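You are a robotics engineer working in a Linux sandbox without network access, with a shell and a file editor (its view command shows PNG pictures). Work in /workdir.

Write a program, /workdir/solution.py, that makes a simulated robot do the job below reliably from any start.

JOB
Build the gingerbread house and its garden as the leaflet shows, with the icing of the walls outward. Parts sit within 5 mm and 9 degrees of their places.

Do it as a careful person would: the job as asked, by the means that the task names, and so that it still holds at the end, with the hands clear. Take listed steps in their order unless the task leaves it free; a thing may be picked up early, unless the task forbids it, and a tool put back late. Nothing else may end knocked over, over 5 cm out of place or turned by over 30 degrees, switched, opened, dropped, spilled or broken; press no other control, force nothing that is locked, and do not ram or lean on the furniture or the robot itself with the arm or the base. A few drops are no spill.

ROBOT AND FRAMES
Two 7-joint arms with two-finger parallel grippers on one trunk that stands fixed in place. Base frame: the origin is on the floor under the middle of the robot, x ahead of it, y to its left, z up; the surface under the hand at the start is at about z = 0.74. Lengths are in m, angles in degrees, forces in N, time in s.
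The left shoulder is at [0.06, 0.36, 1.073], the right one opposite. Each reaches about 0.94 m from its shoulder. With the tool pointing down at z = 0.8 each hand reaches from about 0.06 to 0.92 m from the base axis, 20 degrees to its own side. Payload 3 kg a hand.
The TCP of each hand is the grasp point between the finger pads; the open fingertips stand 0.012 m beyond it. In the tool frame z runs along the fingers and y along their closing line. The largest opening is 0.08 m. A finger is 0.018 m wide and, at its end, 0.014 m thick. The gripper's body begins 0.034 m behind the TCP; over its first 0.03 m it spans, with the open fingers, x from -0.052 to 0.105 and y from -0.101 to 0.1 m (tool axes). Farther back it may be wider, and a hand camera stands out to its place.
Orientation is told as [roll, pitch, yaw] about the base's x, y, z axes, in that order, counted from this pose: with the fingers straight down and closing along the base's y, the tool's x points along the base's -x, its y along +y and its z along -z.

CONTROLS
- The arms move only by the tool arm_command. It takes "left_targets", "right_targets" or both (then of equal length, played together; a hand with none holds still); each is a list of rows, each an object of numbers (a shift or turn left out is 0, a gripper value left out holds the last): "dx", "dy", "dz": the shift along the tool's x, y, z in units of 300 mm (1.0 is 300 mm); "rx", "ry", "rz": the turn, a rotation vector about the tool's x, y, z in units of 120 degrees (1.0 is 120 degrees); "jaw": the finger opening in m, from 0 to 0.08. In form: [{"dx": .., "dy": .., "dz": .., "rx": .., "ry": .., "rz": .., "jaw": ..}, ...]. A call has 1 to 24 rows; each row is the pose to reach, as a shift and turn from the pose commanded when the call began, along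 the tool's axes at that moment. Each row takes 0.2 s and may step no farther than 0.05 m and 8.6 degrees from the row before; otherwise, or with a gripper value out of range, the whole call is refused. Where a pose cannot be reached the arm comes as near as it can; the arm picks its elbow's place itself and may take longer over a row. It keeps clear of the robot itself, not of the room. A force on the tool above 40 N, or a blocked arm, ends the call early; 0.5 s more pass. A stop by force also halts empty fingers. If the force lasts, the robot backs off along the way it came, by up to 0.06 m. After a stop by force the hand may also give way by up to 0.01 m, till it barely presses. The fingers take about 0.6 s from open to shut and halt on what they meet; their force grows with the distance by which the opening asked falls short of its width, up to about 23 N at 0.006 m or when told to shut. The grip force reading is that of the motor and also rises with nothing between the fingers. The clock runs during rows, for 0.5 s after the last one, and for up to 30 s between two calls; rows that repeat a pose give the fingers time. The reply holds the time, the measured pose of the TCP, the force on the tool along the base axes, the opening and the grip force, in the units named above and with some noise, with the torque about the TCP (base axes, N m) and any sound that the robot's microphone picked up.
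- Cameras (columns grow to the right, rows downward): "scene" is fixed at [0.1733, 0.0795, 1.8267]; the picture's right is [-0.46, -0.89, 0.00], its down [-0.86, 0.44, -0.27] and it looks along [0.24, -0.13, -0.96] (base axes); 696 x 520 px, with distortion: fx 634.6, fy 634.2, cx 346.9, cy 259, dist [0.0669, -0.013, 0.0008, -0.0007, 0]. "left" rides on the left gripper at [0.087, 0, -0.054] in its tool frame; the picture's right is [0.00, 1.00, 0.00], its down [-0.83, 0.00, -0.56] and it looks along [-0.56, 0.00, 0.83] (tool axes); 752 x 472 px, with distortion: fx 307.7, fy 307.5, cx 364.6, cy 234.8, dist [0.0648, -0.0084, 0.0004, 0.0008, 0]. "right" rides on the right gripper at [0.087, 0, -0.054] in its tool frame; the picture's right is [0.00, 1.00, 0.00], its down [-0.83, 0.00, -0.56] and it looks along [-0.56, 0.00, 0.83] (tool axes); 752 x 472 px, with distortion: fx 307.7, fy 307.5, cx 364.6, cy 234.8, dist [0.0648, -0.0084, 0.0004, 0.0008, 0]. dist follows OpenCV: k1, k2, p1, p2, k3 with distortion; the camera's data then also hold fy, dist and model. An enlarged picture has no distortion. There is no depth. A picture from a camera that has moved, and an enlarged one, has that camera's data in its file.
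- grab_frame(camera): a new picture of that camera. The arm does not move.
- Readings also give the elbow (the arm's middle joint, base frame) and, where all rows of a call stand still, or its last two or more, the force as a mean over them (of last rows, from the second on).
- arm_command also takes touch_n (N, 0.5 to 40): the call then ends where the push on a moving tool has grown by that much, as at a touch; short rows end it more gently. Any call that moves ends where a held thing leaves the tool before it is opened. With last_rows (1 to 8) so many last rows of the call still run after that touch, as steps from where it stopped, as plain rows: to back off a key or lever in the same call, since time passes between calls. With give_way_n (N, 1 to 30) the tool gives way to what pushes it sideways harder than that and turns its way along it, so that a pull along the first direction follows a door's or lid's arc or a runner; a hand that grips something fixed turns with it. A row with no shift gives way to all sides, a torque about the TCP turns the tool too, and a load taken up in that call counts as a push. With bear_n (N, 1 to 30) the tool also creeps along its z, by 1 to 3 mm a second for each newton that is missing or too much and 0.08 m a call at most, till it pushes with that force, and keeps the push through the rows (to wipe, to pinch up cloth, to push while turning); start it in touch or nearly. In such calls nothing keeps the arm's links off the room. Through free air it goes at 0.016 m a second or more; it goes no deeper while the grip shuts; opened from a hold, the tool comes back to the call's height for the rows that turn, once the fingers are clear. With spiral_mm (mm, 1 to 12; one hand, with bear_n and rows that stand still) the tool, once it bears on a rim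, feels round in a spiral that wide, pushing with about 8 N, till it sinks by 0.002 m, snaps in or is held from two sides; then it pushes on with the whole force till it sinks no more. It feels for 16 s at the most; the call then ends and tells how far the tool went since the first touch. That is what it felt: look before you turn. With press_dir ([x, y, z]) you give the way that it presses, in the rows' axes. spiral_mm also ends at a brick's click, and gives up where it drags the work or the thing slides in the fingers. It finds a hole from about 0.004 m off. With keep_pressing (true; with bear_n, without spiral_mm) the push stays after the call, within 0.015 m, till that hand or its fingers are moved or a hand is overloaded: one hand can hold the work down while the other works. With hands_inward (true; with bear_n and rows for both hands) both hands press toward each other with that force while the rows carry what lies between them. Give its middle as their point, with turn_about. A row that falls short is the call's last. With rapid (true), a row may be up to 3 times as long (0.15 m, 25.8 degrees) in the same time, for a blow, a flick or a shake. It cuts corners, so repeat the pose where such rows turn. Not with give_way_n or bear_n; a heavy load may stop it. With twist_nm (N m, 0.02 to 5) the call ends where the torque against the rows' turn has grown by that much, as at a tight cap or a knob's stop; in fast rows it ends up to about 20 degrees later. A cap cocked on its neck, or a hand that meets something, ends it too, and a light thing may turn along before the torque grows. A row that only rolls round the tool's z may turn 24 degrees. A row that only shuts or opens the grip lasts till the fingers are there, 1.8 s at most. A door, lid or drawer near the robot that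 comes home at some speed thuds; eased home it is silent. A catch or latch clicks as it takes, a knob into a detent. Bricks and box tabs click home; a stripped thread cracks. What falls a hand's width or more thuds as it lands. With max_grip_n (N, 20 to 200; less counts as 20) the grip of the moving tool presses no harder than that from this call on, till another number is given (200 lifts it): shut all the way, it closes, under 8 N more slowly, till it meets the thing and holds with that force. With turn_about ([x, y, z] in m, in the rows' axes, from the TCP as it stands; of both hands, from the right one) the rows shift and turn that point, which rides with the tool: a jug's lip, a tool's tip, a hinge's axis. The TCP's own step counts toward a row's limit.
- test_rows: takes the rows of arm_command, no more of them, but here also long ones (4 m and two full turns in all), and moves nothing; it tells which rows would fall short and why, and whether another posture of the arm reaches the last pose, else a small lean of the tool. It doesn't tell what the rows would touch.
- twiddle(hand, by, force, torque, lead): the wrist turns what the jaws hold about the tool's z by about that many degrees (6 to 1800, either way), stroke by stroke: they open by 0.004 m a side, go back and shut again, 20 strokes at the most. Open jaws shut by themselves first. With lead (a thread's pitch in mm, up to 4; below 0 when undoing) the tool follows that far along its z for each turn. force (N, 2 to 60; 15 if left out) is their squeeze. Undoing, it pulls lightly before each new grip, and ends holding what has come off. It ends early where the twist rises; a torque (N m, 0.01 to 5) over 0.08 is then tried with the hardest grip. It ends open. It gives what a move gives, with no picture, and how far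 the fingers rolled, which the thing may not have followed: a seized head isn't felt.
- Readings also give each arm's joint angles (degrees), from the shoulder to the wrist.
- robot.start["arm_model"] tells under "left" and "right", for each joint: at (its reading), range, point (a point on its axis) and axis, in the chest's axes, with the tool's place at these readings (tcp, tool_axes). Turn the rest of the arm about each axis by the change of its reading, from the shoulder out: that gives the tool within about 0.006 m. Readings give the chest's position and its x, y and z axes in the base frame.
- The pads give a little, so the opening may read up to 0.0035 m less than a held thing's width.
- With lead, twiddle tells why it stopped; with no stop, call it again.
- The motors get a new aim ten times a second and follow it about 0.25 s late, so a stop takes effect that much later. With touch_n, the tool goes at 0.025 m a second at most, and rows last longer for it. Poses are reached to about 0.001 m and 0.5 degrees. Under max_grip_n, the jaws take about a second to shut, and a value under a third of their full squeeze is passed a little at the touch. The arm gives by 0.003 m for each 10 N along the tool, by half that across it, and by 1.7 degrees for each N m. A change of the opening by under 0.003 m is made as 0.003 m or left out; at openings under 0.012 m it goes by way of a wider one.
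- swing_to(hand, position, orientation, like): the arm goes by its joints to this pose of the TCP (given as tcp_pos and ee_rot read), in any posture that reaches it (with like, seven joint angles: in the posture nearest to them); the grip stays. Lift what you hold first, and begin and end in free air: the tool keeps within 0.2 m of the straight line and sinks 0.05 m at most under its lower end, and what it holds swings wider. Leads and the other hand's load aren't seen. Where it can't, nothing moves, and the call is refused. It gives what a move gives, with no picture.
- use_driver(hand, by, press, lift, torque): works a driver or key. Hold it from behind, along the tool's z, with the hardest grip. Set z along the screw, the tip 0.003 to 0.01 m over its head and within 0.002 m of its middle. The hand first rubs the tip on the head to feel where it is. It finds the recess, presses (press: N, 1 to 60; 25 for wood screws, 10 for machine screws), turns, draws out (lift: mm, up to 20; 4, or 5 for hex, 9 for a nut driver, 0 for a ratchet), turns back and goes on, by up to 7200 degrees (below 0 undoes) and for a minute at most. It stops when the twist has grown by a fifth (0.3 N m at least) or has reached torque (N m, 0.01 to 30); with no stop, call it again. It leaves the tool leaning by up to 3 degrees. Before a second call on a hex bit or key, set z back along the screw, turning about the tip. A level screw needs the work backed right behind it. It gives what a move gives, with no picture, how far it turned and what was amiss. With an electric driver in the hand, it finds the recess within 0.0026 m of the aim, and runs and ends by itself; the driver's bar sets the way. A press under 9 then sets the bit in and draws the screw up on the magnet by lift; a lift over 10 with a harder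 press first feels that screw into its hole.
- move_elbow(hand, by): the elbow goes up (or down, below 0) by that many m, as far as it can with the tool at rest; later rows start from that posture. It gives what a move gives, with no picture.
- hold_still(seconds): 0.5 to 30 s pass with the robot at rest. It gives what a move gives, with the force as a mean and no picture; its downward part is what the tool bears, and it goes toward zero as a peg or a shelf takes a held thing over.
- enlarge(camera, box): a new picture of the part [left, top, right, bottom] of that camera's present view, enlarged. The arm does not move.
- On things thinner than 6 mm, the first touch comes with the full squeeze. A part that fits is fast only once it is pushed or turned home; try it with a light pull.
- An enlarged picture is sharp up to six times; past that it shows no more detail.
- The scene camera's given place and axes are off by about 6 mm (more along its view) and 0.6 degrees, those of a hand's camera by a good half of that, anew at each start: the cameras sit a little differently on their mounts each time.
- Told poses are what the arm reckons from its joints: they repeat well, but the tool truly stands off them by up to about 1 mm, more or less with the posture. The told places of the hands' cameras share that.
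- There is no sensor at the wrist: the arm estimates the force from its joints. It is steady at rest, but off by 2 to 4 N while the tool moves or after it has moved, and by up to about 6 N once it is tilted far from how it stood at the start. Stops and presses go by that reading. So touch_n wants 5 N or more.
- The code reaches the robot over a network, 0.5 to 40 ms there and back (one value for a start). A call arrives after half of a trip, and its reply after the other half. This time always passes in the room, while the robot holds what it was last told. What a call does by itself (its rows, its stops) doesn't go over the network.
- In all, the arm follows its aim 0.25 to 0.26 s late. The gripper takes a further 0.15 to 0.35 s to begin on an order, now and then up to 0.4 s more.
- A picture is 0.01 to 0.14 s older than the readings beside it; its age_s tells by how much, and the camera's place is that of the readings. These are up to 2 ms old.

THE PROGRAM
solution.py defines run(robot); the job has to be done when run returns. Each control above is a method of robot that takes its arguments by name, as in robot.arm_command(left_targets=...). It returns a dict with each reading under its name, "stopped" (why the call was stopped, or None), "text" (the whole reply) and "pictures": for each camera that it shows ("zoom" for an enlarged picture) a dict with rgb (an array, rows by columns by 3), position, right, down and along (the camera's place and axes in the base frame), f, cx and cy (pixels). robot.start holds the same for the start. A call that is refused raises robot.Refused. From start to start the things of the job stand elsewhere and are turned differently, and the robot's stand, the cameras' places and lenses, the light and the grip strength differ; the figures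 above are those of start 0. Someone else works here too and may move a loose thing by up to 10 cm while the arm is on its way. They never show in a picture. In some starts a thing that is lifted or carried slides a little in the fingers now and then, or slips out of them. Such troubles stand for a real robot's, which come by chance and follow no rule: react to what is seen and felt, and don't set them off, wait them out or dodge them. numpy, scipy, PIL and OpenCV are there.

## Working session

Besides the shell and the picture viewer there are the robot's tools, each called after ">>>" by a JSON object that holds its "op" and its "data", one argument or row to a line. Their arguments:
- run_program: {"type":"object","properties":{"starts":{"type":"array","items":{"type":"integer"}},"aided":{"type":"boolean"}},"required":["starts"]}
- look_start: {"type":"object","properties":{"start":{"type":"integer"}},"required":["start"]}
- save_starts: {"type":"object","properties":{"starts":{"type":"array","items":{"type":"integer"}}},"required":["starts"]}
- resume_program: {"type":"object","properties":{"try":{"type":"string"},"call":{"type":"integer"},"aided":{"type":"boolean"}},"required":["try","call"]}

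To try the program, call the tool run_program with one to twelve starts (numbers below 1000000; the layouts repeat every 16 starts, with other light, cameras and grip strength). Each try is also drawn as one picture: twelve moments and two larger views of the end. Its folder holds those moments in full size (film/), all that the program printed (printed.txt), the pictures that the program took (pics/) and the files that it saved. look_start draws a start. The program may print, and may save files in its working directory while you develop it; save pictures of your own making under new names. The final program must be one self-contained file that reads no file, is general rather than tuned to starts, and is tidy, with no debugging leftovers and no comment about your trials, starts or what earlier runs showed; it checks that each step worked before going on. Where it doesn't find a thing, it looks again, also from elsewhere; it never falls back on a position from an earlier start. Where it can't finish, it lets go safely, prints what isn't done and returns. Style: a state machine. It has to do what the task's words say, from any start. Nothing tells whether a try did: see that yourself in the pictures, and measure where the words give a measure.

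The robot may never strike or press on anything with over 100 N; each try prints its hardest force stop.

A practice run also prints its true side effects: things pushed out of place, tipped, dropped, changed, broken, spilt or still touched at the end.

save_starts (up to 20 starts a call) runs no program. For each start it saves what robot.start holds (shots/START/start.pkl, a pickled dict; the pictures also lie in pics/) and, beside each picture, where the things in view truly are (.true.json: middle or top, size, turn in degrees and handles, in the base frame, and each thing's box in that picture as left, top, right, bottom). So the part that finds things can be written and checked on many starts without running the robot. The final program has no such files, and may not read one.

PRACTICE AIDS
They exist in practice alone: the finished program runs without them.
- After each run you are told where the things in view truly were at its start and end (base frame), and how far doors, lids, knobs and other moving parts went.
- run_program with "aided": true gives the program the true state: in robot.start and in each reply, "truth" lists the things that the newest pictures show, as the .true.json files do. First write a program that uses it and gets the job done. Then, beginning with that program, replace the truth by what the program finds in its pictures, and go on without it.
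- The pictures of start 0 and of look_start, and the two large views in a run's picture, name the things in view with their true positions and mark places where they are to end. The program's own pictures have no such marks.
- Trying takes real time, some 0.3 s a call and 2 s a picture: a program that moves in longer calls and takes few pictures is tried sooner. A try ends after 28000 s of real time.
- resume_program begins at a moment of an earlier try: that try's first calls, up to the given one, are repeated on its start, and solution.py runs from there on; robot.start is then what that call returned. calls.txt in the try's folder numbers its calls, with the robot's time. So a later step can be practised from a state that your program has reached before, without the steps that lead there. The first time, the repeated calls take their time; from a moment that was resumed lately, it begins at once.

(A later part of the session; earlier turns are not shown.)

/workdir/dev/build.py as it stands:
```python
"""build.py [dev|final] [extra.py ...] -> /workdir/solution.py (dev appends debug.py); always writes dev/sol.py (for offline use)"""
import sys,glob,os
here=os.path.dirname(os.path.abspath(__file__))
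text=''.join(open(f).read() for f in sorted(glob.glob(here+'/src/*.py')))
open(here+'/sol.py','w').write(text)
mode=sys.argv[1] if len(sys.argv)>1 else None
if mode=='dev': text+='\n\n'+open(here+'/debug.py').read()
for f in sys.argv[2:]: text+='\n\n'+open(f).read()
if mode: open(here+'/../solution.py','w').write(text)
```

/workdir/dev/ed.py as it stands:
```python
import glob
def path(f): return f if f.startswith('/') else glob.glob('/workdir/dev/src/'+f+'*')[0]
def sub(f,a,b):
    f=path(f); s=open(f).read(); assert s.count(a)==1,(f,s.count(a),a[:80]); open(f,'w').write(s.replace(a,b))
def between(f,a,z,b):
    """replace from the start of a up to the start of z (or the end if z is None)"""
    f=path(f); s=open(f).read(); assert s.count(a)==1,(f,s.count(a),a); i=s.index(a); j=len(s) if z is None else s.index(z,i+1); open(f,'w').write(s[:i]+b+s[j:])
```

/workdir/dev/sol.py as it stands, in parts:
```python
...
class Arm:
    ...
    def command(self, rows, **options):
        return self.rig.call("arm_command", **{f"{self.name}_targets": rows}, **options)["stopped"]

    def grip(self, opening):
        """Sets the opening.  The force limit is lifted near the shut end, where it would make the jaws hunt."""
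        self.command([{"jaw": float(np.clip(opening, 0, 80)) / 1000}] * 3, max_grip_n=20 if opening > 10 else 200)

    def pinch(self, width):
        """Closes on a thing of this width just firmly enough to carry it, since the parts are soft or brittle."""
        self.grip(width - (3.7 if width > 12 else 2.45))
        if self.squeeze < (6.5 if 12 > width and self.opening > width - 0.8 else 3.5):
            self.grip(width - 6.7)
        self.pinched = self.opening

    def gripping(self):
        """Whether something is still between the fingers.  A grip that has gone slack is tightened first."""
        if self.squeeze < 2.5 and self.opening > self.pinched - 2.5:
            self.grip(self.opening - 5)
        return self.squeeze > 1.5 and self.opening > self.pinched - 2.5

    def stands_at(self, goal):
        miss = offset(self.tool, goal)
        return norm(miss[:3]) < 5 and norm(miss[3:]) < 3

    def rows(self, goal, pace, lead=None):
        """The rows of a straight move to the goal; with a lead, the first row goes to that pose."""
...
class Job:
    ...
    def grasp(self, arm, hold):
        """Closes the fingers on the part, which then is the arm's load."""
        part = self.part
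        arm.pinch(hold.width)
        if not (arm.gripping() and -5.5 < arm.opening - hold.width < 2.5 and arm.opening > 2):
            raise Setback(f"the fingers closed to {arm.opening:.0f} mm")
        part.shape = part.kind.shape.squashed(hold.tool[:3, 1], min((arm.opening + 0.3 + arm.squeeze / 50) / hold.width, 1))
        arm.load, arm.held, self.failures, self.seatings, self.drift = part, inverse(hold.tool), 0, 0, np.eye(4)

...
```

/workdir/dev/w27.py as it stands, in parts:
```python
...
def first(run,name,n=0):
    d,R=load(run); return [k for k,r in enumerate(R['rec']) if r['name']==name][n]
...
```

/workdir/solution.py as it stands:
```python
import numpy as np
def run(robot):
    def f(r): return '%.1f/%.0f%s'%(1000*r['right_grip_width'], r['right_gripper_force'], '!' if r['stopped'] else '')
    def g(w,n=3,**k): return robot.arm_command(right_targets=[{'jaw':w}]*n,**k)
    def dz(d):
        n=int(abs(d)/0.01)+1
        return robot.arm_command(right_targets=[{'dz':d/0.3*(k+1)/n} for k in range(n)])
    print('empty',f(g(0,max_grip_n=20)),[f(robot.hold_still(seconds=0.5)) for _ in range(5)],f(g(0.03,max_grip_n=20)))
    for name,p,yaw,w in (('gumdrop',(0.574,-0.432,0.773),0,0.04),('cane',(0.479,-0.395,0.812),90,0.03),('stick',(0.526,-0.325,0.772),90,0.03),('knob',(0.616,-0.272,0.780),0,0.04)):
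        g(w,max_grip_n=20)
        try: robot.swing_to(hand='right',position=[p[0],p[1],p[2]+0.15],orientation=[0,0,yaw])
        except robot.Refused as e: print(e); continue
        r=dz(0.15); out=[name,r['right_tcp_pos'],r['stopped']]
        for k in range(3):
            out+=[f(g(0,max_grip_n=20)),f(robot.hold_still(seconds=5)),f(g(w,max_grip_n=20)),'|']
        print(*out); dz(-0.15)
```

```bash
cd /workdir; cat dev/src/60_plan.py
```

```text
# ------------------------------------------------------------------------------------- planning

# The room left between the part and each open finger, how far the tool stands off the part's middle, and the cost.
# A loose part in a tight place may be gripped off its middle: the fingers nudge it there.
GAPS = ((7, 0, 0), (4, 0, 0.4), (2.5, 0, 1.2))
WIDE_GAPS = ((14, 0, 0), (9, 0, 1.5))
NUDGES = ((4, 2.8, 1.8), (4, -2.8, 1.8), (3, 4, 3.5), (3, -4, 3.5))

Stance = namedtuple("Stance", "cost tool way gap drop joints", defaults=(0, 0, None))
Plan = namedtuple("Plan", "cost arm hold pick target relay", defaults=(None,))
Drag = namedtuple("Drag", "arm stance push shift")
Relay = namedtuple("Relay", "tool joints onward")


class Relief:
    """The height of the scene over each square millimetre.  A hand clear of it is also clear on its way up.

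    That way is given as the shift for each millimetre of height; it may lean, to lead out from under the eaves.
    """

    CORNER, SIZE, GRAIN = np.array([100, -850]), (1700, 950), 1 / 16
    MARGINS = (0.6, 1, 2, 3, 5, 8, 24)
    FINGERS = np.vstack([moved(body.pose, FINGER.skin) for body in hand_bodies(np.eye(4), 0)[1:]])
    SIDES = np.repeat([0.5, -0.5], len(FINGER.skin))

    def __init__(self, bodies, table, way=UP):
        self.table, self.way, self.known = table, way, {}
        self.levels = {0: np.full(self.SIZE, table / self.GRAIN, np.uint16)}
        for body in bodies:
            for window, patch in self.imprint(body.shape, tuple(body.pose.flat), table, tuple(way)):
                self.levels[0][window] = np.maximum(self.levels[0][window], patch)

    @classmethod
    def cells(cls, points, table, way):
        feet = points[..., :2] - (points[..., 2:] - table) * way[:2] if way[:2].any() else points[..., :2]
        return np.clip(feet - cls.CORNER + 0.5, 0, np.subtract(cls.SIZE[::-1], 1)).astype(int)

    @classmethod
    @lru_cache(160)
    def imprint(cls, shape, pose, table, way):
        """For each piece of a shape at a pose: the window of cells that it covers, and its height over them."""
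        pose, way, found = np.reshape(pose, (4, 4)), np.array(way), []
        for corners, planes in zip(shape.pieces, shape.planes):
            cells = cls.cells(moved(pose, corners), table, way)
            (x0, y0), (x1, y1) = cells.min(0), cells.max(0) + 1
            x, y = np.meshgrid(np.arange(x0, x1) + cls.CORNER[0], np.arange(y0, y1) + cls.CORNER[1])
            starts = moved(inverse(pose), np.stack([x, y, 0 * x + table], -1))
            enter, leave = np.hstack([crossing(planes, rows, way @ pose[:3, :3])
                                      for rows in np.array_split(starts, 1 + x.size // 20000)])
            heights = np.where(enter < leave, np.maximum(table + leave, 0), 0)
            found.append((np.s_[y0:y1, x0:x1], np.uint16(heights / cls.GRAIN + 0.5)))
        return found

    def level(self, margin):
        """The grid of heights, with each thing grown sideways by so many cells."""
        if margin not in self.levels:
            square, cross = np.ones((margin | 1, margin | 1)), cv2.getStructuringElement(cv2.MORPH_CROSS, (3, 3))
            self.levels[margin] = cv2.dilate(cv2.dilate(self.levels[0], square), cross, iterations=(margin + 1) // 2)
        return self.levels[margin].ravel()

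    def index(self, points):
        cells = self.cells(points, self.table, self.way)
        return cells[..., 1] * self.SIZE[1] + cells[..., 0]

    def height(self, points):
        return self.GRAIN * self.level(0)[self.index(points)]

    def clearance(self, points, most=8):
        """For each set of points, the margin by which it stands clear; below zero where it does not."""
        index = self.index(points)
        return np.max([np.minimum((points[..., 2] - self.GRAIN * self.level(int(margin))[index]).min(-1), margin)
                       for margin in self.MARGINS if margin <= most], 0)

    def hand_clearance(self, tools, openings):
        """The same for a hand at each of some poses; its body needs more room than its fingers."""
        spans = np.reshape(openings, (-1, 1, 1)) * tools[:, None, :3, 1]
        room = np.minimum(self.clearance(moved(tools, self.FINGERS[::6]) + spans * self.SIDES[::6, None], 0.6),
                          self.clearance(moved(tools, PALM.corners), 0.6))
        free = np.flatnonzero(room > 0)
        for some in np.split(free, range(100, free.size, 100)) if free.size else ():
            room[some] = np.minimum(self.clearance(moved(tools[some], self.FINGERS) + spans[some] * self.SIDES[:, None]),
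                                    self.clearance(moved(tools[some], PALM.skin)) * 1.25 - 2)
        return room

    def stances(self, tools, widths, drops, gaps, turn=None):
        """The best way to stand at each of these poses with the fingers open, after its number; the cheapest first."""
        widths, least, best = np.broadcast_to(widths, len(tools)), np.zeros(len(tools)), {}
        index = np.flatnonzero((tools[:, 2, 2] < -0.35) & (np.abs(tools[:, 2, 1]) < 0.62))
        least[index[self.clearance(moved(raised(tools[index], drops[-1][0]), PALM.skin[::9]), 0.6) > 0]] = np.inf
        for (drop, drop_cost), (gap, aside, gap_cost) in itertools.product(drops, gaps):
            index = np.flatnonzero(least > drop_cost + gap_cost)
            if not index.size:
                continue
            poses, openings = tools[index] @ frame((0, aside, 0)), widths[index] + 2 * gap
            room = self.hand_clearance(raised(poses, drop), openings)
            askew = (np.abs(poses[:, :3, 1] @ self.way) > 0.08) & (room > 0)
            if askew.any():
                room[askew] = np.minimum(room[askew], self.hand_clearance(
                    backed_off(raised(poses[askew], drop), self.way), openings[askew]))
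            if turn is not None:
                room = np.minimum(room, self.hand_clearance(turn @ poses, widths[index]))
            for k, pose, cost in zip(index, poses, tightness(room) + drop_cost + gap_cost):
                if cost < least[k]:
                    slant = (angle(pose[:3, 2], -UP) / 50) ** 2 + norm(self.way - UP)
                    least[k], best[k] = cost, Stance(cost + slant, pose, self.way, gap, drop)
        return sorted(best.items(), key=lambda entry: entry[1].cost)

    def pickings(self, part, grips, gaps=None):
        """Those of the holds by which the part can be taken where it is, each with its stances."""
        poses, found = levelled(part.kind, part.pose) @ part.kind.spins, {}
        tools = (poses @ np.reshape([hold.tool for hold in grips], (-1, 1, 4, 4))).reshape(-1, 4, 4)
        widths = np.repeat([hold.width for hold in grips], len(poses))
        for k, stance in self.stances(tools, widths, ((0, 0),), gaps or (GAPS if part.slab else GAPS + NUDGES)):
            found.setdefault(k // len(poses), []).append(stance)
        return [(grips[k], stances) for k, stances in found.items()]

    def placings(self, kind, grip, width, target):
        """The stances for setting down a part that is held with the tool at grip in its frame."""
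        key = grip.tobytes(), target
            tools, turn = levelled(kind, target.pose) @ kind.spins @ grip, target.entry if target.turn else None
            self.known[key] = [stance for _, stance in self.stances(tools, width, target.drops, GAPS, turn)]

    def crowding(self, points, floor):
        """How closely things stand round the points; the farther off they are, the taller they have to be to count."""
        ring = turned([(radius, 0) for radius in (12, 25, 45, 70, 100)], 16)
        crowded = ramp(self.height(points[:, None] + ring) - floor - np.minimum(norm(ring) / 2, 32), -6, 6)
        return np.sqrt(crowded.mean(0)).mean()


def tightness(room):
    """The cost of passing things at this distance."""
    return np.where(room >= 0.9, 6 / np.maximum(room, 0.9) - 0.75, np.inf)


def backed_off(tool, way):
    """The tool drawn back from a grip, as nearly along the way up as the open fingers allow."""
    closing = tool[..., :3, 1]
    return shifted(tool, 18 * unit(way - closing * (closing @ way)[..., None]))


def contacts(part, push):
    """Poses of the tool, drawn at random, from which the shut fingers would meet the part on a short move along push.

    Each comes with a cost, which grows as the contact lies off the part's middle or depends on the aim.
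    """
    random, middle = np.random.default_rng(0), part.marks.mean(0)
    yaws, tilts, rolls = random.uniform((0, 0, 0), (360, 60, 360), (3000, 3)).T
    turns = Rotation.from_euler("ZYZ", np.c_[yaws, tilts, rolls], degrees=True).as_rotvec(degrees=True)
    tools = twist(np.c_[random.choice(part.marks, len(turns)), turns]) @ DOWN @ frame((0, 0, -12))
    tips = Relief.FINGERS[Relief.FINGERS[:, 2] > -8]
    tools = shifted(tools, np.outer(np.abs(tools[:, 2, :2]) @ (9, 14.5), UP))
    downward = twist(np.r_[middle, 90 * np.cross(UP, push)]) @ frame(-middle)
    own, fingers = Relief([Body(part.shape, downward @ part.pose)], 0), moved(downward @ tools, tips)
    gaps = fingers[..., 2] - own.height(fingers)
    stroke = gaps.min(1)
    strays = [(fingers[..., 2] - own.height(fingers + miss)).min(1) for miss in turned([(2.5, 0)], 4)]
    touching = gaps < stroke[:, None] + 1.5
    levers = norm((np.einsum("tp,tpk->tk", touching, fingers) / touching.sum(1)[:, None] - middle)[:, :2])
    costs = levers / (12 if push[2] else 6) + 1.5 * np.ptp([stroke, *strays], axis=0) + (tilts / 45) ** 2
    good = (costs < 8) & (stroke < 100)
    return shifted(tools, np.outer(stroke - 5, push))[good], costs[good]


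class Planner:
    """Chooses postures, grips, ways and viewpoints for an arm among the things of a scene."""

    BALL = unit(np.vstack([turned([(1, 0), (0.8, -0.6), (0.4, -0.9)], 8), -UP]))
    HAND = np.array([(0, -65, -70), (0, 0, -70), (0, 65, -70), (85, 0, -65), (0, 0, 0), (0, 0, 55.0)])
    LIFTS = (0, 35, 70, 110, 160, 220, 290)
    WAYPOINTS = ((430, 330, 1130, 0), (350, 540, 1120, 20), (480, 150, 1120, -45),
                 (480, 300, 1080, 80), (420, 300, 1100, -100))

    def __init__(self, arm, relief):
        self.arm, self.chain, self.relief, self.known = arm, arm.chain, relief, {}
        self.others = None

    def hand_points(self):
        """Points on the hand and on what it holds, in the tool's frame."""
        load = [Body(self.arm.load.kind.shape, self.arm.held)] if self.arm.load else []
        bodies = hand_bodies(np.eye(4), self.arm.opening) + load
        return np.vstack([moved(body.pose, body.shape.skin[::2]) for body in bodies])

    def outline(self, chain, joints):
        """The balls of an arm and of its hand."""
        centres, radii = chain.spheres(joints)
        return (np.concatenate([centres, moved(chain.forward(joints)[0], self.HAND)], 1),
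                np.r_[radii, 55, 55, 55, 35, 55, 55])

    def slack(self, joints, of_other=False):
        """By how much the arm in each posture keeps farther than it must off the scene, the trunk and the other arm."""
        centres, radii = self.outline(self.chain, joints)
        points = (centres[:, :, None] + radii[:, None, None] * self.BALL)[:, :-len(self.HAND)].reshape(len(joints), -1, 3)
        slacks = [self.relief.clearance(points) - 8, (norm(centres[..., :2]) - radii - 130).min(1),
                  (centres[:, 4:, 0] - radii[4:] - 110).min(1)]
        if of_other:
            other = self.arm.other
            others, sizes = self.outline(other.chain, other.joints[None] if self.others is None else self.others)
            slacks.append((norm(centres[:, None, :, None] - others[:, None]) - radii[:, None] - sizes - 25).min((1, 2, 3)))
        return np.minimum(np.array(slacks).T, 0)

    def is_free(self, joints):
        return joints is not None and not self.slack(joints[None]).any()

    def posture(self, tool, lift=0.0, of_other=False):
        """The cost and the joint angles of the best posture for the pose from which the tool can also rise, or None."""
        joints, reached = self.chain.solve(tool, np.vstack([self.chain.SEEDS, self.arm.joints]), True)
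        joints = joints[reached & ~self.slack(joints, of_other).any(1)]
        costs = self.chain.strain(joints) + norm(joints - self.arm.joints) / 400
        for k in np.argsort(costs)[:4]:
            above = self.chain.follow(joints[k], raised(tool, lift)) if lift else joints[k]
            if above is not None:
                return costs[k] + max(self.chain.strain(above) - self.chain.strain(joints[k]), 0), joints[k]
        return None

    def best_stance(self, stances, bound=np.inf):
        """The stance that is cheapest with its posture and the mishaps near it counted, or None."""
        best = None
        for stance in stances:
            if stance.cost >= bound:
                break
            tool = raised(stance.tool, stance.drop)
            key = tuple(np.round(np.r_[tool[:3, :3].ravel() * 12, tool[:3, 3] / 60]))
                self.known[key] = self.posture(tool, 130)
            if self.known[key]:
                mishaps = sum(norm(offset(tool, other) / (30, 30, 30, 25, 25, 25)) < 1 for other in self.arm.mishaps)
                cost = stance.cost + 0.5 * self.known[key][0] + mishaps * (1.5 + mishaps)
                joints = self.chain.follow(self.known[key][1], tool) if cost < bound else None
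                higher = (self.chain.follow(joints, raised(tool, lift)) for lift in (45, 90, 130))
                if self.is_free(joints) and all(map(self.is_free, higher)):
                    bound, best = cost, stance._replace(cost=cost, joints=joints)
        return best

    def plan(self, kind, pickings, target, bound=np.inf):
        """The cheapest way to bring a part to the target with one of the holds by which it can be taken, or None."""
        options, best = [], None
        for hold, pick in pickings:
            if hold.cost + pick[0].cost < bound and (place := self.relief.placings(kind, hold.tool, hold.width, target)):
                options.append((hold.cost + pick[0].cost + place[0].cost, hold, pick, place))
        for least, hold, pick, place in sorted(options, key=lambda option: option[0]):
            if least >= bound:
                break
            pick = self.best_stance(pick, bound - hold.cost - place[0].cost)
            place = pick and self.best_stance(place, bound - hold.cost - pick.cost)
            if place:
                bound = hold.cost + pick.cost + place.cost
                best = Plan(bound, self.arm, hold, pick, target)
        return best

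    def way(self, origin, goal):
        """From one posture to another: how far to rise first, and the postures before and after the swing; or None."""
        points = self.hand_points()

        def ends(joints):
            tool = self.chain.forward(joints[None])[0][0]
            for lift in self.LIFTS:
                joints = self.chain.follow(joints, raised(tool, lift)) if lift else joints
                if joints is None:
                    return
                if self.relief.clearance(moved(raised(tool, lift), points), 24) >= 18:
                    yield lift, joints

        least = np.minimum(1.2 * self.slack(origin[None], True), (0, -20, -20, 0))
        for (rise, start), (_, end) in sorted(itertools.product(ends(origin), ends(goal)), key=lambda p: p[0][0] + p[1][0]):
            path = np.linspace(start, end, 5 + int(np.abs(end - start).max() / 2.5))
            if ((self.relief.clearance(moved(self.chain.forward(path)[0], points), 24) >= 15).all()
                    and (self.slack(path, True) >= least).all()):
                return rise, start, end
        return None

    def routes(self, goal):
        """The chains of ways that lead to a posture: the direct one, and those by way of a high pose."""
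        if direct := self.way(self.arm.joints, goal):
            yield [direct]
        for x, y, z, yaw in self.WAYPOINTS:
            if via := self.posture(frame((x, y * self.arm.side, z), rz=yaw * self.arm.side) @ DOWN, of_other=True):
                if (second := self.way(via[1], goal)) and (first := self.way(self.arm.joints, via[1])):
                    yield [first, second]

    def legs(self, start, end):
        """The postures at which to break a swing so that the tool keeps near straight lines."""
        places = self.chain.forward(np.linspace(start, end, 9))[0][:, :3, 3]
        bow = norm(places - np.linspace(places[0], places[-1], 9)).max()
        if bow < 110 and places[:, 2].min() > places[[0, -1], 2].min() - 25 and np.abs(end - start).max() < 130:
            return [end]
        return self.legs(start, (start + end) / 2) + self.legs((start + end) / 2, end)

    def travel(self, goal, route):
        """Brings the tool to the goal: up, across by swings of the joints, and down.  Returns whether it could."""
        for rise, start, end in route:
            if rise and not self.arm.reach(raised(self.arm.tool, rise)):
                return False
            if not all(self.arm.swing(posture) for posture in self.legs(start, end)):
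                return False
        return norm(offset(self.arm.tool, goal)) <= 6 or self.arm.reach(goal, 5, touch=12)

    def go(self, tool, insist=True):
        """Travels to a pose in the best posture for it.  Returns whether there was a way.

        If it insists, it also tries from higher up, and then from farther off the trunk.
        """
        posture = self.posture(tool, of_other=True)
        for rise, ahead in ((0, 0), (60, 0), (120, 90))[:3 if insist else 1] if posture else ():
            if rise and self.arm.tool[2, 3] < tool[2, 3] + 200:
                self.arm.glide(raised(self.arm.tool, rise), 10)
            if ahead and self.arm.tool[0, 3] < 430:
                self.arm.glide(shifted(self.arm.tool, (ahead, 0, 0)), 5, touch=10)
            if self.visit([(tool, posture[1])]):
                return True
        return False

    def visit(self, stops):
        """Travels to the first of some poses with postures to which there is a way.  Returns whether there was one."""
        return any(self.travel(tool, route) for tool, joints in stops[:5] for route in self.routes(joints))

    def aimed(self, point, distance, yaw, slant):
        """The tool's pose at which its camera looks at the point, from a slant off the vertical."""
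        tool = frame(ry=angle(self.arm.mount[:3, 2], UP) - slant, rz=yaw) @ DOWN
        camera = tool @ self.arm.mount
        return shifted(tool, point - distance * camera[:3, 2] - camera[:3, 3])

    def viewpoints(self, point, distances, slants, worth, yaws=range(0, 360, 30)):
        """Reachable poses for a look at the point, with their postures, the best first by what each camera is worth."""
        tools = np.array([self.aimed(point, *choice) for choice in itertools.product(distances, yaws, slants)])
        tools = tools[self.relief.clearance(moved(tools, self.hand_points()), 24) >= 20]
        costs = [norm(tool[:3, 3] - point) / 250 - worth(self.arm.camera(tool)) for tool in tools]
        found = []
        for k in np.argsort(costs):
            if len(found) > 2 and costs[k] > found[0][0]:
                break
            if posture := self.posture(tools[k], of_other=True):
                found = sorted(found + [(costs[k] + 0.25 * posture[0], tools[k], posture[1])], key=lambda entry: entry[0])
        return [entry[1:] for entry in found]


def levelled(kind, pose):
    """The pose; of a round part, the one of its equal poses in which its y axis lies level."""
    if len(kind.spins) <= 2 or abs(pose[2, 2]) > 0.99:
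        return pose
    return pose @ frame(rz=heading(pose[2, :2]))


class Target:
    """Where to set a part down: its pose, the slab that takes it, how deep it goes in and how high it may be let go.

    A target with a step is the part's place in the house.
    """

    def __init__(self, pose, slab=None, depth=0, drops=((0.8, 0), (2, 1), (4, 2)), step=None):
        self.slab, self.depth, self.drops, self.step = slab, depth, drops, step
        self.local = inverse(slab.pose) @ pose if slab else pose
        self.turn = step.entry_turn if step else 0

    @property
    def pose(self):
        return self.slab.pose @ self.local if self.slab else self.local

    @property
    def mouth(self):
        """The point over the target at the height of its slab's top."""
        return np.r_[self.pose[:2, 3], self.slab.pose[2, 3]]

    @property
    def entry(self):
        """The motion that lifts the part from its place to where it is turned straight on its way down."""
        middle = frame(self.pose[:3, 3])
        return raised(middle @ frame(rz=self.turn), self.depth + 12) @ inverse(middle)
```

```bash
cd /workdir/dev; cat > e6.py <<'EOF'
from ed import *
between('50','    def grip(self','    def stands_at','''    def grip(self, opening):
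        """Sets the opening, under the lowest force limit.  Just short of shut, that limit would make the jaws hunt."""
        self.command([{"jaw": float(opening and np.clip(opening, 10.3, 80)) / 1000}] * 3, max_grip_n=20)

    def pinch(self, width):
        """Closes on a thing of this width just firmly enough to carry it, since the parts are soft or brittle.

        Jaws that are sent to an opening may overshoot on a biscuit, which is thin or wide; there the limit stops them.
        """
        self.grip(width - 3.7 if 14 <= width < 35 else 0)
        if self.squeeze < 3.5:
            self.grip(0)
        self.pinched = self.opening

    def gripping(self):
        """Whether something is still between the fingers.  A grip that has gone slack is tightened first."""
        least = max(0.95 * self.pinched - 2, 1.5)
        if self.squeeze < 2.5 and self.opening > least:
            self.grip(0)
        return self.squeeze > 1.5 and self.opening > least

''')
sub('70','''        if not (arm.gripping() and -5.5 < arm.opening - hold.width < 2.5 and arm.opening > 2):''','''        if not (arm.gripping() and 0.9 * hold.width - 3 < arm.opening < hold.width + 2.5):''')
EOF
python e6.py; cd ..; python dev/build.py final; awk 'length>124' solution.py | wc -l; cp solution.py dev/final_070.py; cp -r dev/src dev/src_bak17; python dev/build.py dev
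```

```text
0
```

>>> {"op": "run_program", "data": {
  "starts": [142,150,151,152,153,154,155,156]
}}

```text
start 142: the program ran to its end; ended at 1544 s after 963 calls; force stops 0; side effects: none; picture: runs/070_start142/film.png
truly, at the start (base frame, m): iced house base middle [0.478, -0.104, 0.75], turned -88.0 degrees; back gable middle [0.555, 0.217, 0.798], turned -90.0 degrees; front gable middle [0.5, 0.133, 0.798], turned -90.0 degrees; side wall middle [0.445, 0.228, 0.781], turned -90.0 degrees; side wall middle [0.445, 0.122, 0.781], turned -90.0 degrees; lower tree half middle [0.39, 0.228, 0.783], turned -90.0 degrees; gingerbread fence middle [0.335, 0.228, 0.767], turned -90.0 degrees; lower tree half middle [0.39, 0.122, 0.783], turned -90.0 degrees; gingerbread fence middle [0.335, 0.122, 0.767], turned -90.0 degrees; upper tree half middle [0.555, 0.105, 0.782], turned -90.0 degrees; roof panel middle [0.491, -0.369, 0.769], turned -89.0 degrees; candy cane middle [0.353, -0.357, 0.782], turned -89.0 degrees; upper tree half middle [0.5, 0.245, 0.782], turned -90.0 degrees; roof panel middle [0.577, -0.481, 0.767], turned -97.0 degrees; candy cane middle [0.355, -0.493, 0.782], turned -89.0 degrees; sugar stick middle [0.402, -0.423, 0.765], turned -89.0 degrees
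truly, at the end (base frame, m): iced house base middle [0.478, -0.104, 0.75], turned -88.0 degrees; back gable middle [0.554, -0.102, 0.8], turned 92.0 degrees; front gable middle [0.462, -0.104, 0.8], turned -89.0 degrees; side wall middle [0.507, -0.062, 0.783], turned -178.0 degrees; side wall middle [0.509, -0.146, 0.783], turned 2.0 degrees; lower tree half middle [0.519, 0.005, 0.785], turned -88.0 degrees; gingerbread fence middle [0.385, -0.01, 0.769], turned -88.0 degrees; lower tree half middle [0.525, -0.211, 0.785], turned -88.0 degrees; gingerbread fence middle [0.391, -0.204, 0.769], turned -88.0 degrees; upper tree half middle [0.525, -0.212, 0.798], turned -178.0 degrees; roof panel middle [0.509, -0.14, 0.844], turned -88.0 degrees; candy cane middle [0.428, -0.182, 0.784], turned -88.0 degrees; upper tree half middle [0.519, 0.005, 0.798], turned -178.0 degrees; roof panel middle [0.506, -0.066, 0.844], turned -88.0 degrees; candy cane middle [0.424, -0.03, 0.784], turned 92.0 degrees; sugar stick middle [0.508, -0.103, 0.861], turned 2.0 degrees

start 150: the program ran to its end; ended at 1241 s after 783 calls; force stops 0; side effects: none; picture: runs/070_start150/film.png
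truly, at the start (base frame, m): iced house base middle [0.584, -0.016, 0.75], turned -91.0 degrees; back gable middle [0.654, 0.319, 0.798], turned -88.0 degrees; front gable middle [0.602, 0.233, 0.798], turned -88.0 degrees; side wall middle [0.544, 0.326, 0.781], turned -88.0 degrees; side wall middle [0.548, 0.22, 0.781], turned -88.0 degrees; lower tree half middle [0.489, 0.324, 0.783], turned -88.0 degrees; gingerbread fence middle [0.434, 0.322, 0.767], turned -88.0 degrees; lower tree half middle [0.493, 0.218, 0.783], turned -88.0 degrees; gingerbread fence middle [0.438, 0.216, 0.767], turned -88.0 degrees; upper tree half middle [0.658, 0.207, 0.782], turned -88.0 degrees; roof panel middle [0.616, -0.272, 0.769], turned -89.0 degrees; candy cane middle [0.477, -0.259, 0.782], turned -89.0 degrees; upper tree half middle [0.598, 0.345, 0.782], turned -88.0 degrees; roof panel middle [0.663, -0.387, 0.769], turned 150.0 degrees; candy cane middle [0.479, -0.395, 0.782], turned -89.0 degrees; sugar stick middle [0.526, -0.325, 0.765], turned -89.0 degrees
truly, at the end (base frame, m): iced house base middle [0.584, -0.016, 0.75], turned -91.0 degrees; back gable middle [0.66, -0.017, 0.8], turned 89.0 degrees; front gable middle [0.568, -0.016, 0.8], turned -91.0 degrees; side wall middle [0.614, 0.025, 0.783], turned 179.0 degrees; lower tree half middle [0.629, 0.091, 0.785], turned 89.0 degrees; gingerbread fence middle [0.495, 0.083, 0.769], turned -91.0 degrees; lower tree half middle [0.626, -0.125, 0.785], turned -91.0 degrees; gingerbread fence middle [0.493, -0.112, 0.769], turned -91.0 degrees; upper tree half middle [0.625, -0.125, 0.798], turned 179.0 degrees; roof panel middle [0.614, 0.02, 0.844], turned -91.0 degrees; candy cane middle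 [0.531, -0.091, 0.784], turned -89.0 degrees; upper tree half middle [0.628, 0.091, 0.798], turned -1.0 degrees; roof panel middle [0.614, -0.053, 0.844], turned -91.0 degrees; candy cane middle [0.533, 0.06, 0.784], turned 89.0 degrees; sugar stick middle [0.614, -0.016, 0.861], turned 179.0 degrees; red gumdrop middle [0.495, -0.036, 0.764], turned 73.0 degrees

start 151: the program ran to its end; ended at 2312 s after 1402 calls; force stops 0; side effects: none; picture: runs/070_start151/film.png
truly, at the start (base frame, m): iced house base middle [0.471, -0.118, 0.75], turned -89.0 degrees; back gable middle [0.55, 0.206, 0.798], turned -94.0 degrees; front gable middle [0.488, 0.126, 0.798], turned -94.0 degrees; side wall middle [0.441, 0.225, 0.781], turned -94.0 degrees; side wall middle [0.433, 0.119, 0.781], turned -94.0 degrees; lower tree half middle [0.386, 0.229, 0.783], turned -94.0 degrees; gingerbread fence middle [0.331, 0.234, 0.767], turned -94.0 degrees; lower tree half middle [0.378, 0.124, 0.783], turned -94.0 degrees; gingerbread fence middle [0.323, 0.128, 0.767], turned -94.0 degrees; upper tree half middle [0.541, 0.094, 0.782], turned -94.0 degrees; roof panel middle [0.514, -0.376, 0.769], turned -92.0 degrees; candy cane middle [0.376, -0.357, 0.782], turned -92.0 degrees; upper tree half middle [0.497, 0.238, 0.782], turned -94.0 degrees; roof panel middle [0.586, -0.504, 0.768], turned -116.0 degrees; candy cane middle [0.372, -0.493, 0.782], turned -92.0 degrees; sugar stick middle [0.422, -0.425, 0.765], turned -92.0 degrees
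truly, at the end (base frame, m): iced house base middle [0.47, -0.118, 0.75], turned -89.0 degrees; back gable middle [0.546, -0.117, 0.8], turned 91.0 degrees; front gable middle [0.454, -0.118, 0.8], turned -89.0 degrees; side wall middle [0.499, -0.076, 0.783], turned -179.0 degrees; side wall middle [0.5, -0.159, 0.783], turned 1.0 degrees; lower tree half middle [0.513, -0.01, 0.785], turned -89.0 degrees; gingerbread fence middle [0.379, -0.021, 0.769], turned -89.0 degrees; lower tree half middle [0.515, -0.225, 0.785], turned -89.0 degrees; gingerbread fence middle [0.381, -0.216, 0.769], turned -89.0 degrees; upper tree half middle [0.515, -0.226, 0.798], turned -179.0 degrees; roof panel middle [0.5, -0.154, 0.844], turned -89.0 degrees; candy cane middle [0.417, -0.043, 0.784], turned 92.0 degrees; upper tree half middle [0.512, -0.009, 0.798], turned -180.0 degrees; roof panel middle [0.5, -0.08, 0.844], turned -89.0 degrees; candy cane middle [0.419, -0.194, 0.784], turned -88.0 degrees; sugar stick middle [0.503, -0.117, 0.861], turned 1.0 degrees

start 152: the program ran to its end; ended at 1174 s after 739 calls; force stops 0; side effects: none; picture: runs/070_start152/film.png
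truly, at the start (base frame, m): iced house base middle [0.577, 0.043, 0.75], turned 18.0 degrees; back gable middle [0.698, 0.363, 0.798], turned -90.0 degrees; front gable middle [0.642, 0.279, 0.798], turned -90.0 degrees; side wall middle [0.588, 0.375, 0.781], turned -90.0 degrees; side wall middle [0.587, 0.269, 0.781], turned -90.0 degrees; lower tree half middle [0.533, 0.375, 0.783], turned -90.0 degrees; gingerbread fence middle [0.478, 0.375, 0.767], turned -90.0 degrees; lower tree half middle [0.532, 0.269, 0.783], turned -90.0 degrees; gingerbread fence middle [0.477, 0.269, 0.767], turned -90.0 degrees; upper tree half middle [0.697, 0.251, 0.782], turned -90.0 degrees; roof panel middle [0.669, -0.215, 0.769], turned -90.0 degrees; candy cane middle [0.531, -0.201, 0.782], turned -90.0 degrees; upper tree half middle [0.643, 0.391, 0.782], turned -90.0 degrees; roof panel middle [0.676, -0.335, 0.769], turned 25.0 degrees; candy cane middle [0.531, -0.337, 0.782], turned -90.0 degrees; sugar stick middle [0.596, -0.131, 0.747], turned -1.0 degrees
truly, at the end (base frame, m): iced house base middle [0.577, 0.043, 0.75], turned 18.0 degrees; back gable middle [0.554, 0.116, 0.8], turned -163.0 degrees; front gable middle [0.581, 0.027, 0.8], turned 17.0 degrees; lower tree half middle [0.46, 0.052, 0.785], turned -162.0 degrees; gingerbread fence middle [0.51, -0.073, 0.769], turned 18.0 degrees; lower tree half middle [0.667, 0.117, 0.785], turned 17.0 degrees; gingerbread fence middle [0.697, -0.013, 0.769], turned 18.0 degrees; upper tree half middle [0.668, 0.117, 0.798], turned -72.0 degrees; roof panel middle [0.532, 0.061, 0.844], turned 17.0 degrees; candy cane middle [0.52, -0.03, 0.784], turned -161.0 degrees; upper tree half middle [0.46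, 0.052, 0.798], turned -72.0 degrees; roof panel middle [0.603, 0.082, 0.844], turned 17.0 degrees; candy cane middle [0.665, 0.016, 0.784], turned 17.0 degrees; sugar stick middle [0.567, 0.072, 0.861], turned 107.0 degrees; red gumdrop middle [0.624, -0.036, 0.764], turned -101.0 degrees; green gumdrop middle [0.584, -0.049, 0.764], turned -9.0 degrees

start 153: the program ran to its end; ended at 1445 s after 890 calls; force stops 0; side effects: none; picture: runs/070_start153/film.png
truly, at the start (base frame, m): iced house base middle [0.425, -0.02, 0.75], turned 14.0 degrees; back gable middle [0.546, 0.319, 0.798], turned -89.0 degrees; front gable middle [0.493, 0.233, 0.798], turned -89.0 degrees; side wall middle [0.435, 0.327, 0.781], turned -89.0 degrees; side wall middle [0.438, 0.221, 0.781], turned -89.0 degrees; lower tree half middle [0.38, 0.325, 0.783], turned -89.0 degrees; gingerbread fence middle [0.325, 0.324, 0.767], turned -89.0 degrees; lower tree half middle [0.383, 0.219, 0.783], turned -89.0 degrees; gingerbread fence middle [0.328, 0.218, 0.767], turned -89.0 degrees; upper tree half middle [0.548, 0.207, 0.782], turned -89.0 degrees; roof panel middle [0.51, -0.274, 0.769], turned -92.0 degrees; candy cane middle [0.373, -0.255, 0.782], turned -92.0 degrees; upper tree half middle [0.49, 0.345, 0.782], turned -89.0 degrees; roof panel middle [0.527, -0.395, 0.769], turned 14.0 degrees; candy cane middle [0.369, -0.391, 0.782], turned -92.0 degrees; sugar stick middle [0.419, -0.323, 0.765], turned -92.0 degrees
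truly, at the end (base frame, m): iced house base middle [0.425, -0.02, 0.75], turned 14.0 degrees; back gable middle [0.407, 0.054, 0.8], turned -166.0 degrees; front gable middle [0.429, -0.036, 0.8], turned 14.0 degrees; side wall middle [0.377, -0.001, 0.783], turned -76.0 degrees; lower tree half middle [0.309, -0.003, 0.785], turned 14.0 degrees; gingerbread fence middle [0.351, -0.131, 0.769], turned 14.0 degrees; lower tree half middle [0.519, 0.048, 0.785], turned 14.0 degrees; gingerbread fence middle [0.541, -0.084, 0.769], turned 13.0 degrees; upper tree half middle [0.52, 0.047, 0.798], turned -76.0 degrees; roof panel middle [0.383, 0.0, 0.844], turned 14.0 degrees; candy cane middle [0.364, -0.089, 0.784], turned -166.0 degrees; upper tree half middle [0.31, -0.004, 0.798], turned -76.0 degrees; roof panel middle [0.454, 0.018, 0.844], turned 14.0 degrees; candy cane middle [0.511, -0.052, 0.784], turned 16.0 degrees; sugar stick middle [0.418, 0.009, 0.861], turned 104.0 degrees; red gumdrop middle [0.417, -0.076, 0.764], turned 28.0 degrees

start 154: the program ran to its end; ended at 1754 s after 1050 calls; force stops 0; side effects: none; picture: runs/070_start154/film.png
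truly, at the start (base frame, m): iced house base middle [0.515, 0.03, 0.75], turned -90.0 degrees; back gable middle [0.605, 0.367, 0.798], turned -90.0 degrees; front gable middle [0.55, 0.283, 0.798], turned -90.0 degrees; side wall middle [0.495, 0.378, 0.781], turned -90.0 degrees; side wall middle [0.495, 0.272, 0.781], turned -90.0 degrees; lower tree half middle [0.44, 0.378, 0.783], turned -90.0 degrees; gingerbread fence middle [0.385, 0.378, 0.767], turned -90.0 degrees; lower tree half middle [0.44, 0.272, 0.783], turned -90.0 degrees; gingerbread fence middle [0.385, 0.272, 0.767], turned -90.0 degrees; upper tree half middle [0.605, 0.255, 0.782], turned -90.0 degrees; roof panel middle [0.567, -0.213, 0.769], turned -90.0 degrees; candy cane middle [0.429, -0.199, 0.782], turned -90.0 degrees; upper tree half middle [0.55, 0.395, 0.782], turned -90.0 degrees; roof panel middle [0.585, -0.322, 0.769], turned -123.0 degrees; candy cane middle [0.429, -0.335, 0.782], turned -90.0 degrees; sugar stick middle [0.477, -0.265, 0.765], turned -90.0 degrees
truly, at the end (base frame, m): iced house base middle [0.515, 0.03, 0.75], turned -90.0 degrees; back gable middle [0.59, 0.031, 0.8], turned 90.0 degrees; front gable middle [0.55, 0.283, 0.798], turned -90.0 degrees; side wall middle [0.544, 0.072, 0.783], turned -180.0 degrees; side wall middle [0.544, -0.011, 0.783], turned 0.0 degrees; lower tree half middle [0.559, -0.077, 0.785], turned -90.0 degrees; gingerbread fence middle [0.425, 0.128, 0.769], turned -90.0 degrees; lower tree half middle [0.559, 0.137, 0.785], turned -90.0 degrees; gingerbread fence middle [0.426, -0.067, 0.769], turned -90.0 degrees; upper tree half middle [0.559, 0.138, 0.798], turned 0.0 degrees; roof panel middle [0.567, -0.213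, 0.769], turned -90.0 degrees; candy cane middle [0.465, -0.046, 0.784], turned -79.0 degrees; upper tree half middle [0.558, -0.078, 0.798], turned -180.0 degrees; roof panel middle [0.591, -0.317, 0.769], turned -122.0 degrees; candy cane middle [0.463, 0.106, 0.784], turned 91.0 degrees; sugar stick middle [0.477, -0.265, 0.765], turned -90.0 degrees

start 155: the program ran to its end; ended at 1568 s after 960 calls; force stops 0; side effects: none; picture: runs/070_start155/film.png
truly, at the start (base frame, m): iced house base middle [0.567, -0.053, 0.75], turned 91.0 degrees; back gable middle [0.655, 0.267, 0.798], turned -90.0 degrees; front gable middle [0.6, 0.183, 0.798], turned -90.0 degrees; side wall middle [0.545, 0.278, 0.781], turned -90.0 degrees; side wall middle [0.545, 0.172, 0.781], turned -90.0 degrees; lower tree half middle [0.49, 0.278, 0.783], turned -90.0 degrees; gingerbread fence middle [0.435, 0.278, 0.767], turned -90.0 degrees; lower tree half middle [0.49, 0.172, 0.783], turned -90.0 degrees; gingerbread fence middle [0.435, 0.172, 0.767], turned -90.0 degrees; upper tree half middle [0.655, 0.155, 0.782], turned -90.0 degrees; roof panel middle [0.624, -0.291, 0.769], turned 144.0 degrees; candy cane middle [0.476, -0.306, 0.782], turned -92.0 degrees; upper tree half middle [0.6, 0.295, 0.782], turned -90.0 degrees; roof panel middle [0.611, -0.428, 0.769], turned -91.0 degrees; candy cane middle [0.473, -0.442, 0.782], turned -91.0 degrees; sugar stick middle [0.522, -0.374, 0.765], turned -91.0 degrees
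truly, at the end (base frame, m): iced house base middle [0.567, -0.053, 0.75], turned 91.0 degrees; back gable middle [0.491, -0.055, 0.8], turned -89.0 degrees; front gable middle [0.583, -0.053, 0.8], turned 91.0 degrees; side wall middle [0.538, -0.095, 0.783], turned 1.0 degrees; lower tree half middle [0.525, -0.162, 0.785], turned -89.0 degrees; gingerbread fence middle [0.659, -0.149, 0.769], turned 91.0 degrees; lower tree half middle [0.521, 0.054, 0.785], turned -89.0 degrees; gingerbread fence middle [0.655, 0.046, 0.769], turned 91.0 degrees; upper tree half middle [0.522, 0.054, 0.798], turned -179.0 degrees; roof panel middle [0.536, -0.017, 0.844], turned 91.0 degrees; candy cane middle [0.618, 0.024, 0.784], turned 89.0 degrees; upper tree half middle [0.526, -0.162, 0.798], turned -179.0 degrees; roof panel middle [0.538, -0.091, 0.844], turned -89.0 degrees; candy cane middle [0.62, -0.128, 0.784], turned -89.0 degrees; sugar stick middle [0.537, -0.054, 0.861], turned -179.0 degrees; red gumdrop middle [0.62, -0.073, 0.764], turned 111.0 degrees

start 156: the program ran to its end; ended at 1341 s after 833 calls; force stops 0; side effects: none; picture: runs/070_start156/film.png
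truly, at the start (base frame, m): iced house base middle [0.615, -0.01, 0.75], turned -85.0 degrees; back gable middle [0.687, 0.32, 0.798], turned -91.0 degrees; front gable middle [0.631, 0.237, 0.798], turned -91.0 degrees; side wall middle [0.577, 0.332, 0.781], turned -91.0 degrees; side wall middle [0.576, 0.226, 0.781], turned -91.0 degrees; lower tree half middle [0.522, 0.333, 0.783], turned -91.0 degrees; gingerbread fence middle [0.467, 0.333, 0.767], turned -91.0 degrees; lower tree half middle [0.521, 0.227, 0.783], turned -91.0 degrees; gingerbread fence middle [0.466, 0.227, 0.767], turned -91.0 degrees; upper tree half middle [0.686, 0.208, 0.782], turned -91.0 degrees; roof panel middle [0.648, -0.351, 0.769], turned 4.0 degrees; candy cane middle [0.529, -0.248, 0.782], turned -90.0 degrees; upper tree half middle [0.632, 0.349, 0.782], turned -91.0 degrees; roof panel middle [0.747, -0.378, 0.767], turned 5.0 degrees; candy cane middle [0.529, -0.384, 0.782], turned -90.0 degrees; sugar stick middle [0.577, -0.315, 0.765], turned -90.0 degrees
truly, at the end (base frame, m): iced house base middle [0.615, -0.01, 0.75], turned -85.0 degrees; back gable middle [0.69, -0.004, 0.8], turned 95.0 degrees; front gable middle [0.598, -0.011, 0.8], turned -86.0 degrees; side wall middle [0.641, 0.034, 0.783], turned -175.0 degrees; lower tree half middle [0.65, 0.101, 0.785], turned 95.0 degrees; gingerbread fence middle [0.518, 0.081, 0.769], turned -85.0 degrees; lower tree half middle [0.667, -0.114, 0.785], turned -86.0 degrees; gingerbread fence middle [0.532, -0.115, 0.769], turned -85.0 degrees; upper tree half middle [0.668, -0.114, 0.798], turned -176.0 degrees; roof panel middle [0.642, 0.029, 0.844], turned 95.0 degrees; candy cane middle [0.569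, -0.09, 0.784], turned -85.0 degrees; upper tree half middle [0.651, 0.102, 0.798], turned 5.0 degrees; roof panel middle [0.648, -0.044, 0.844], turned 95.0 degrees; candy cane middle [0.557, 0.061, 0.784], turned 95.0 degrees; sugar stick middle [0.645, -0.007, 0.861], turned 5.0 degrees; red gumdrop middle [0.526, -0.039, 0.764], turned 30.0 degrees
```

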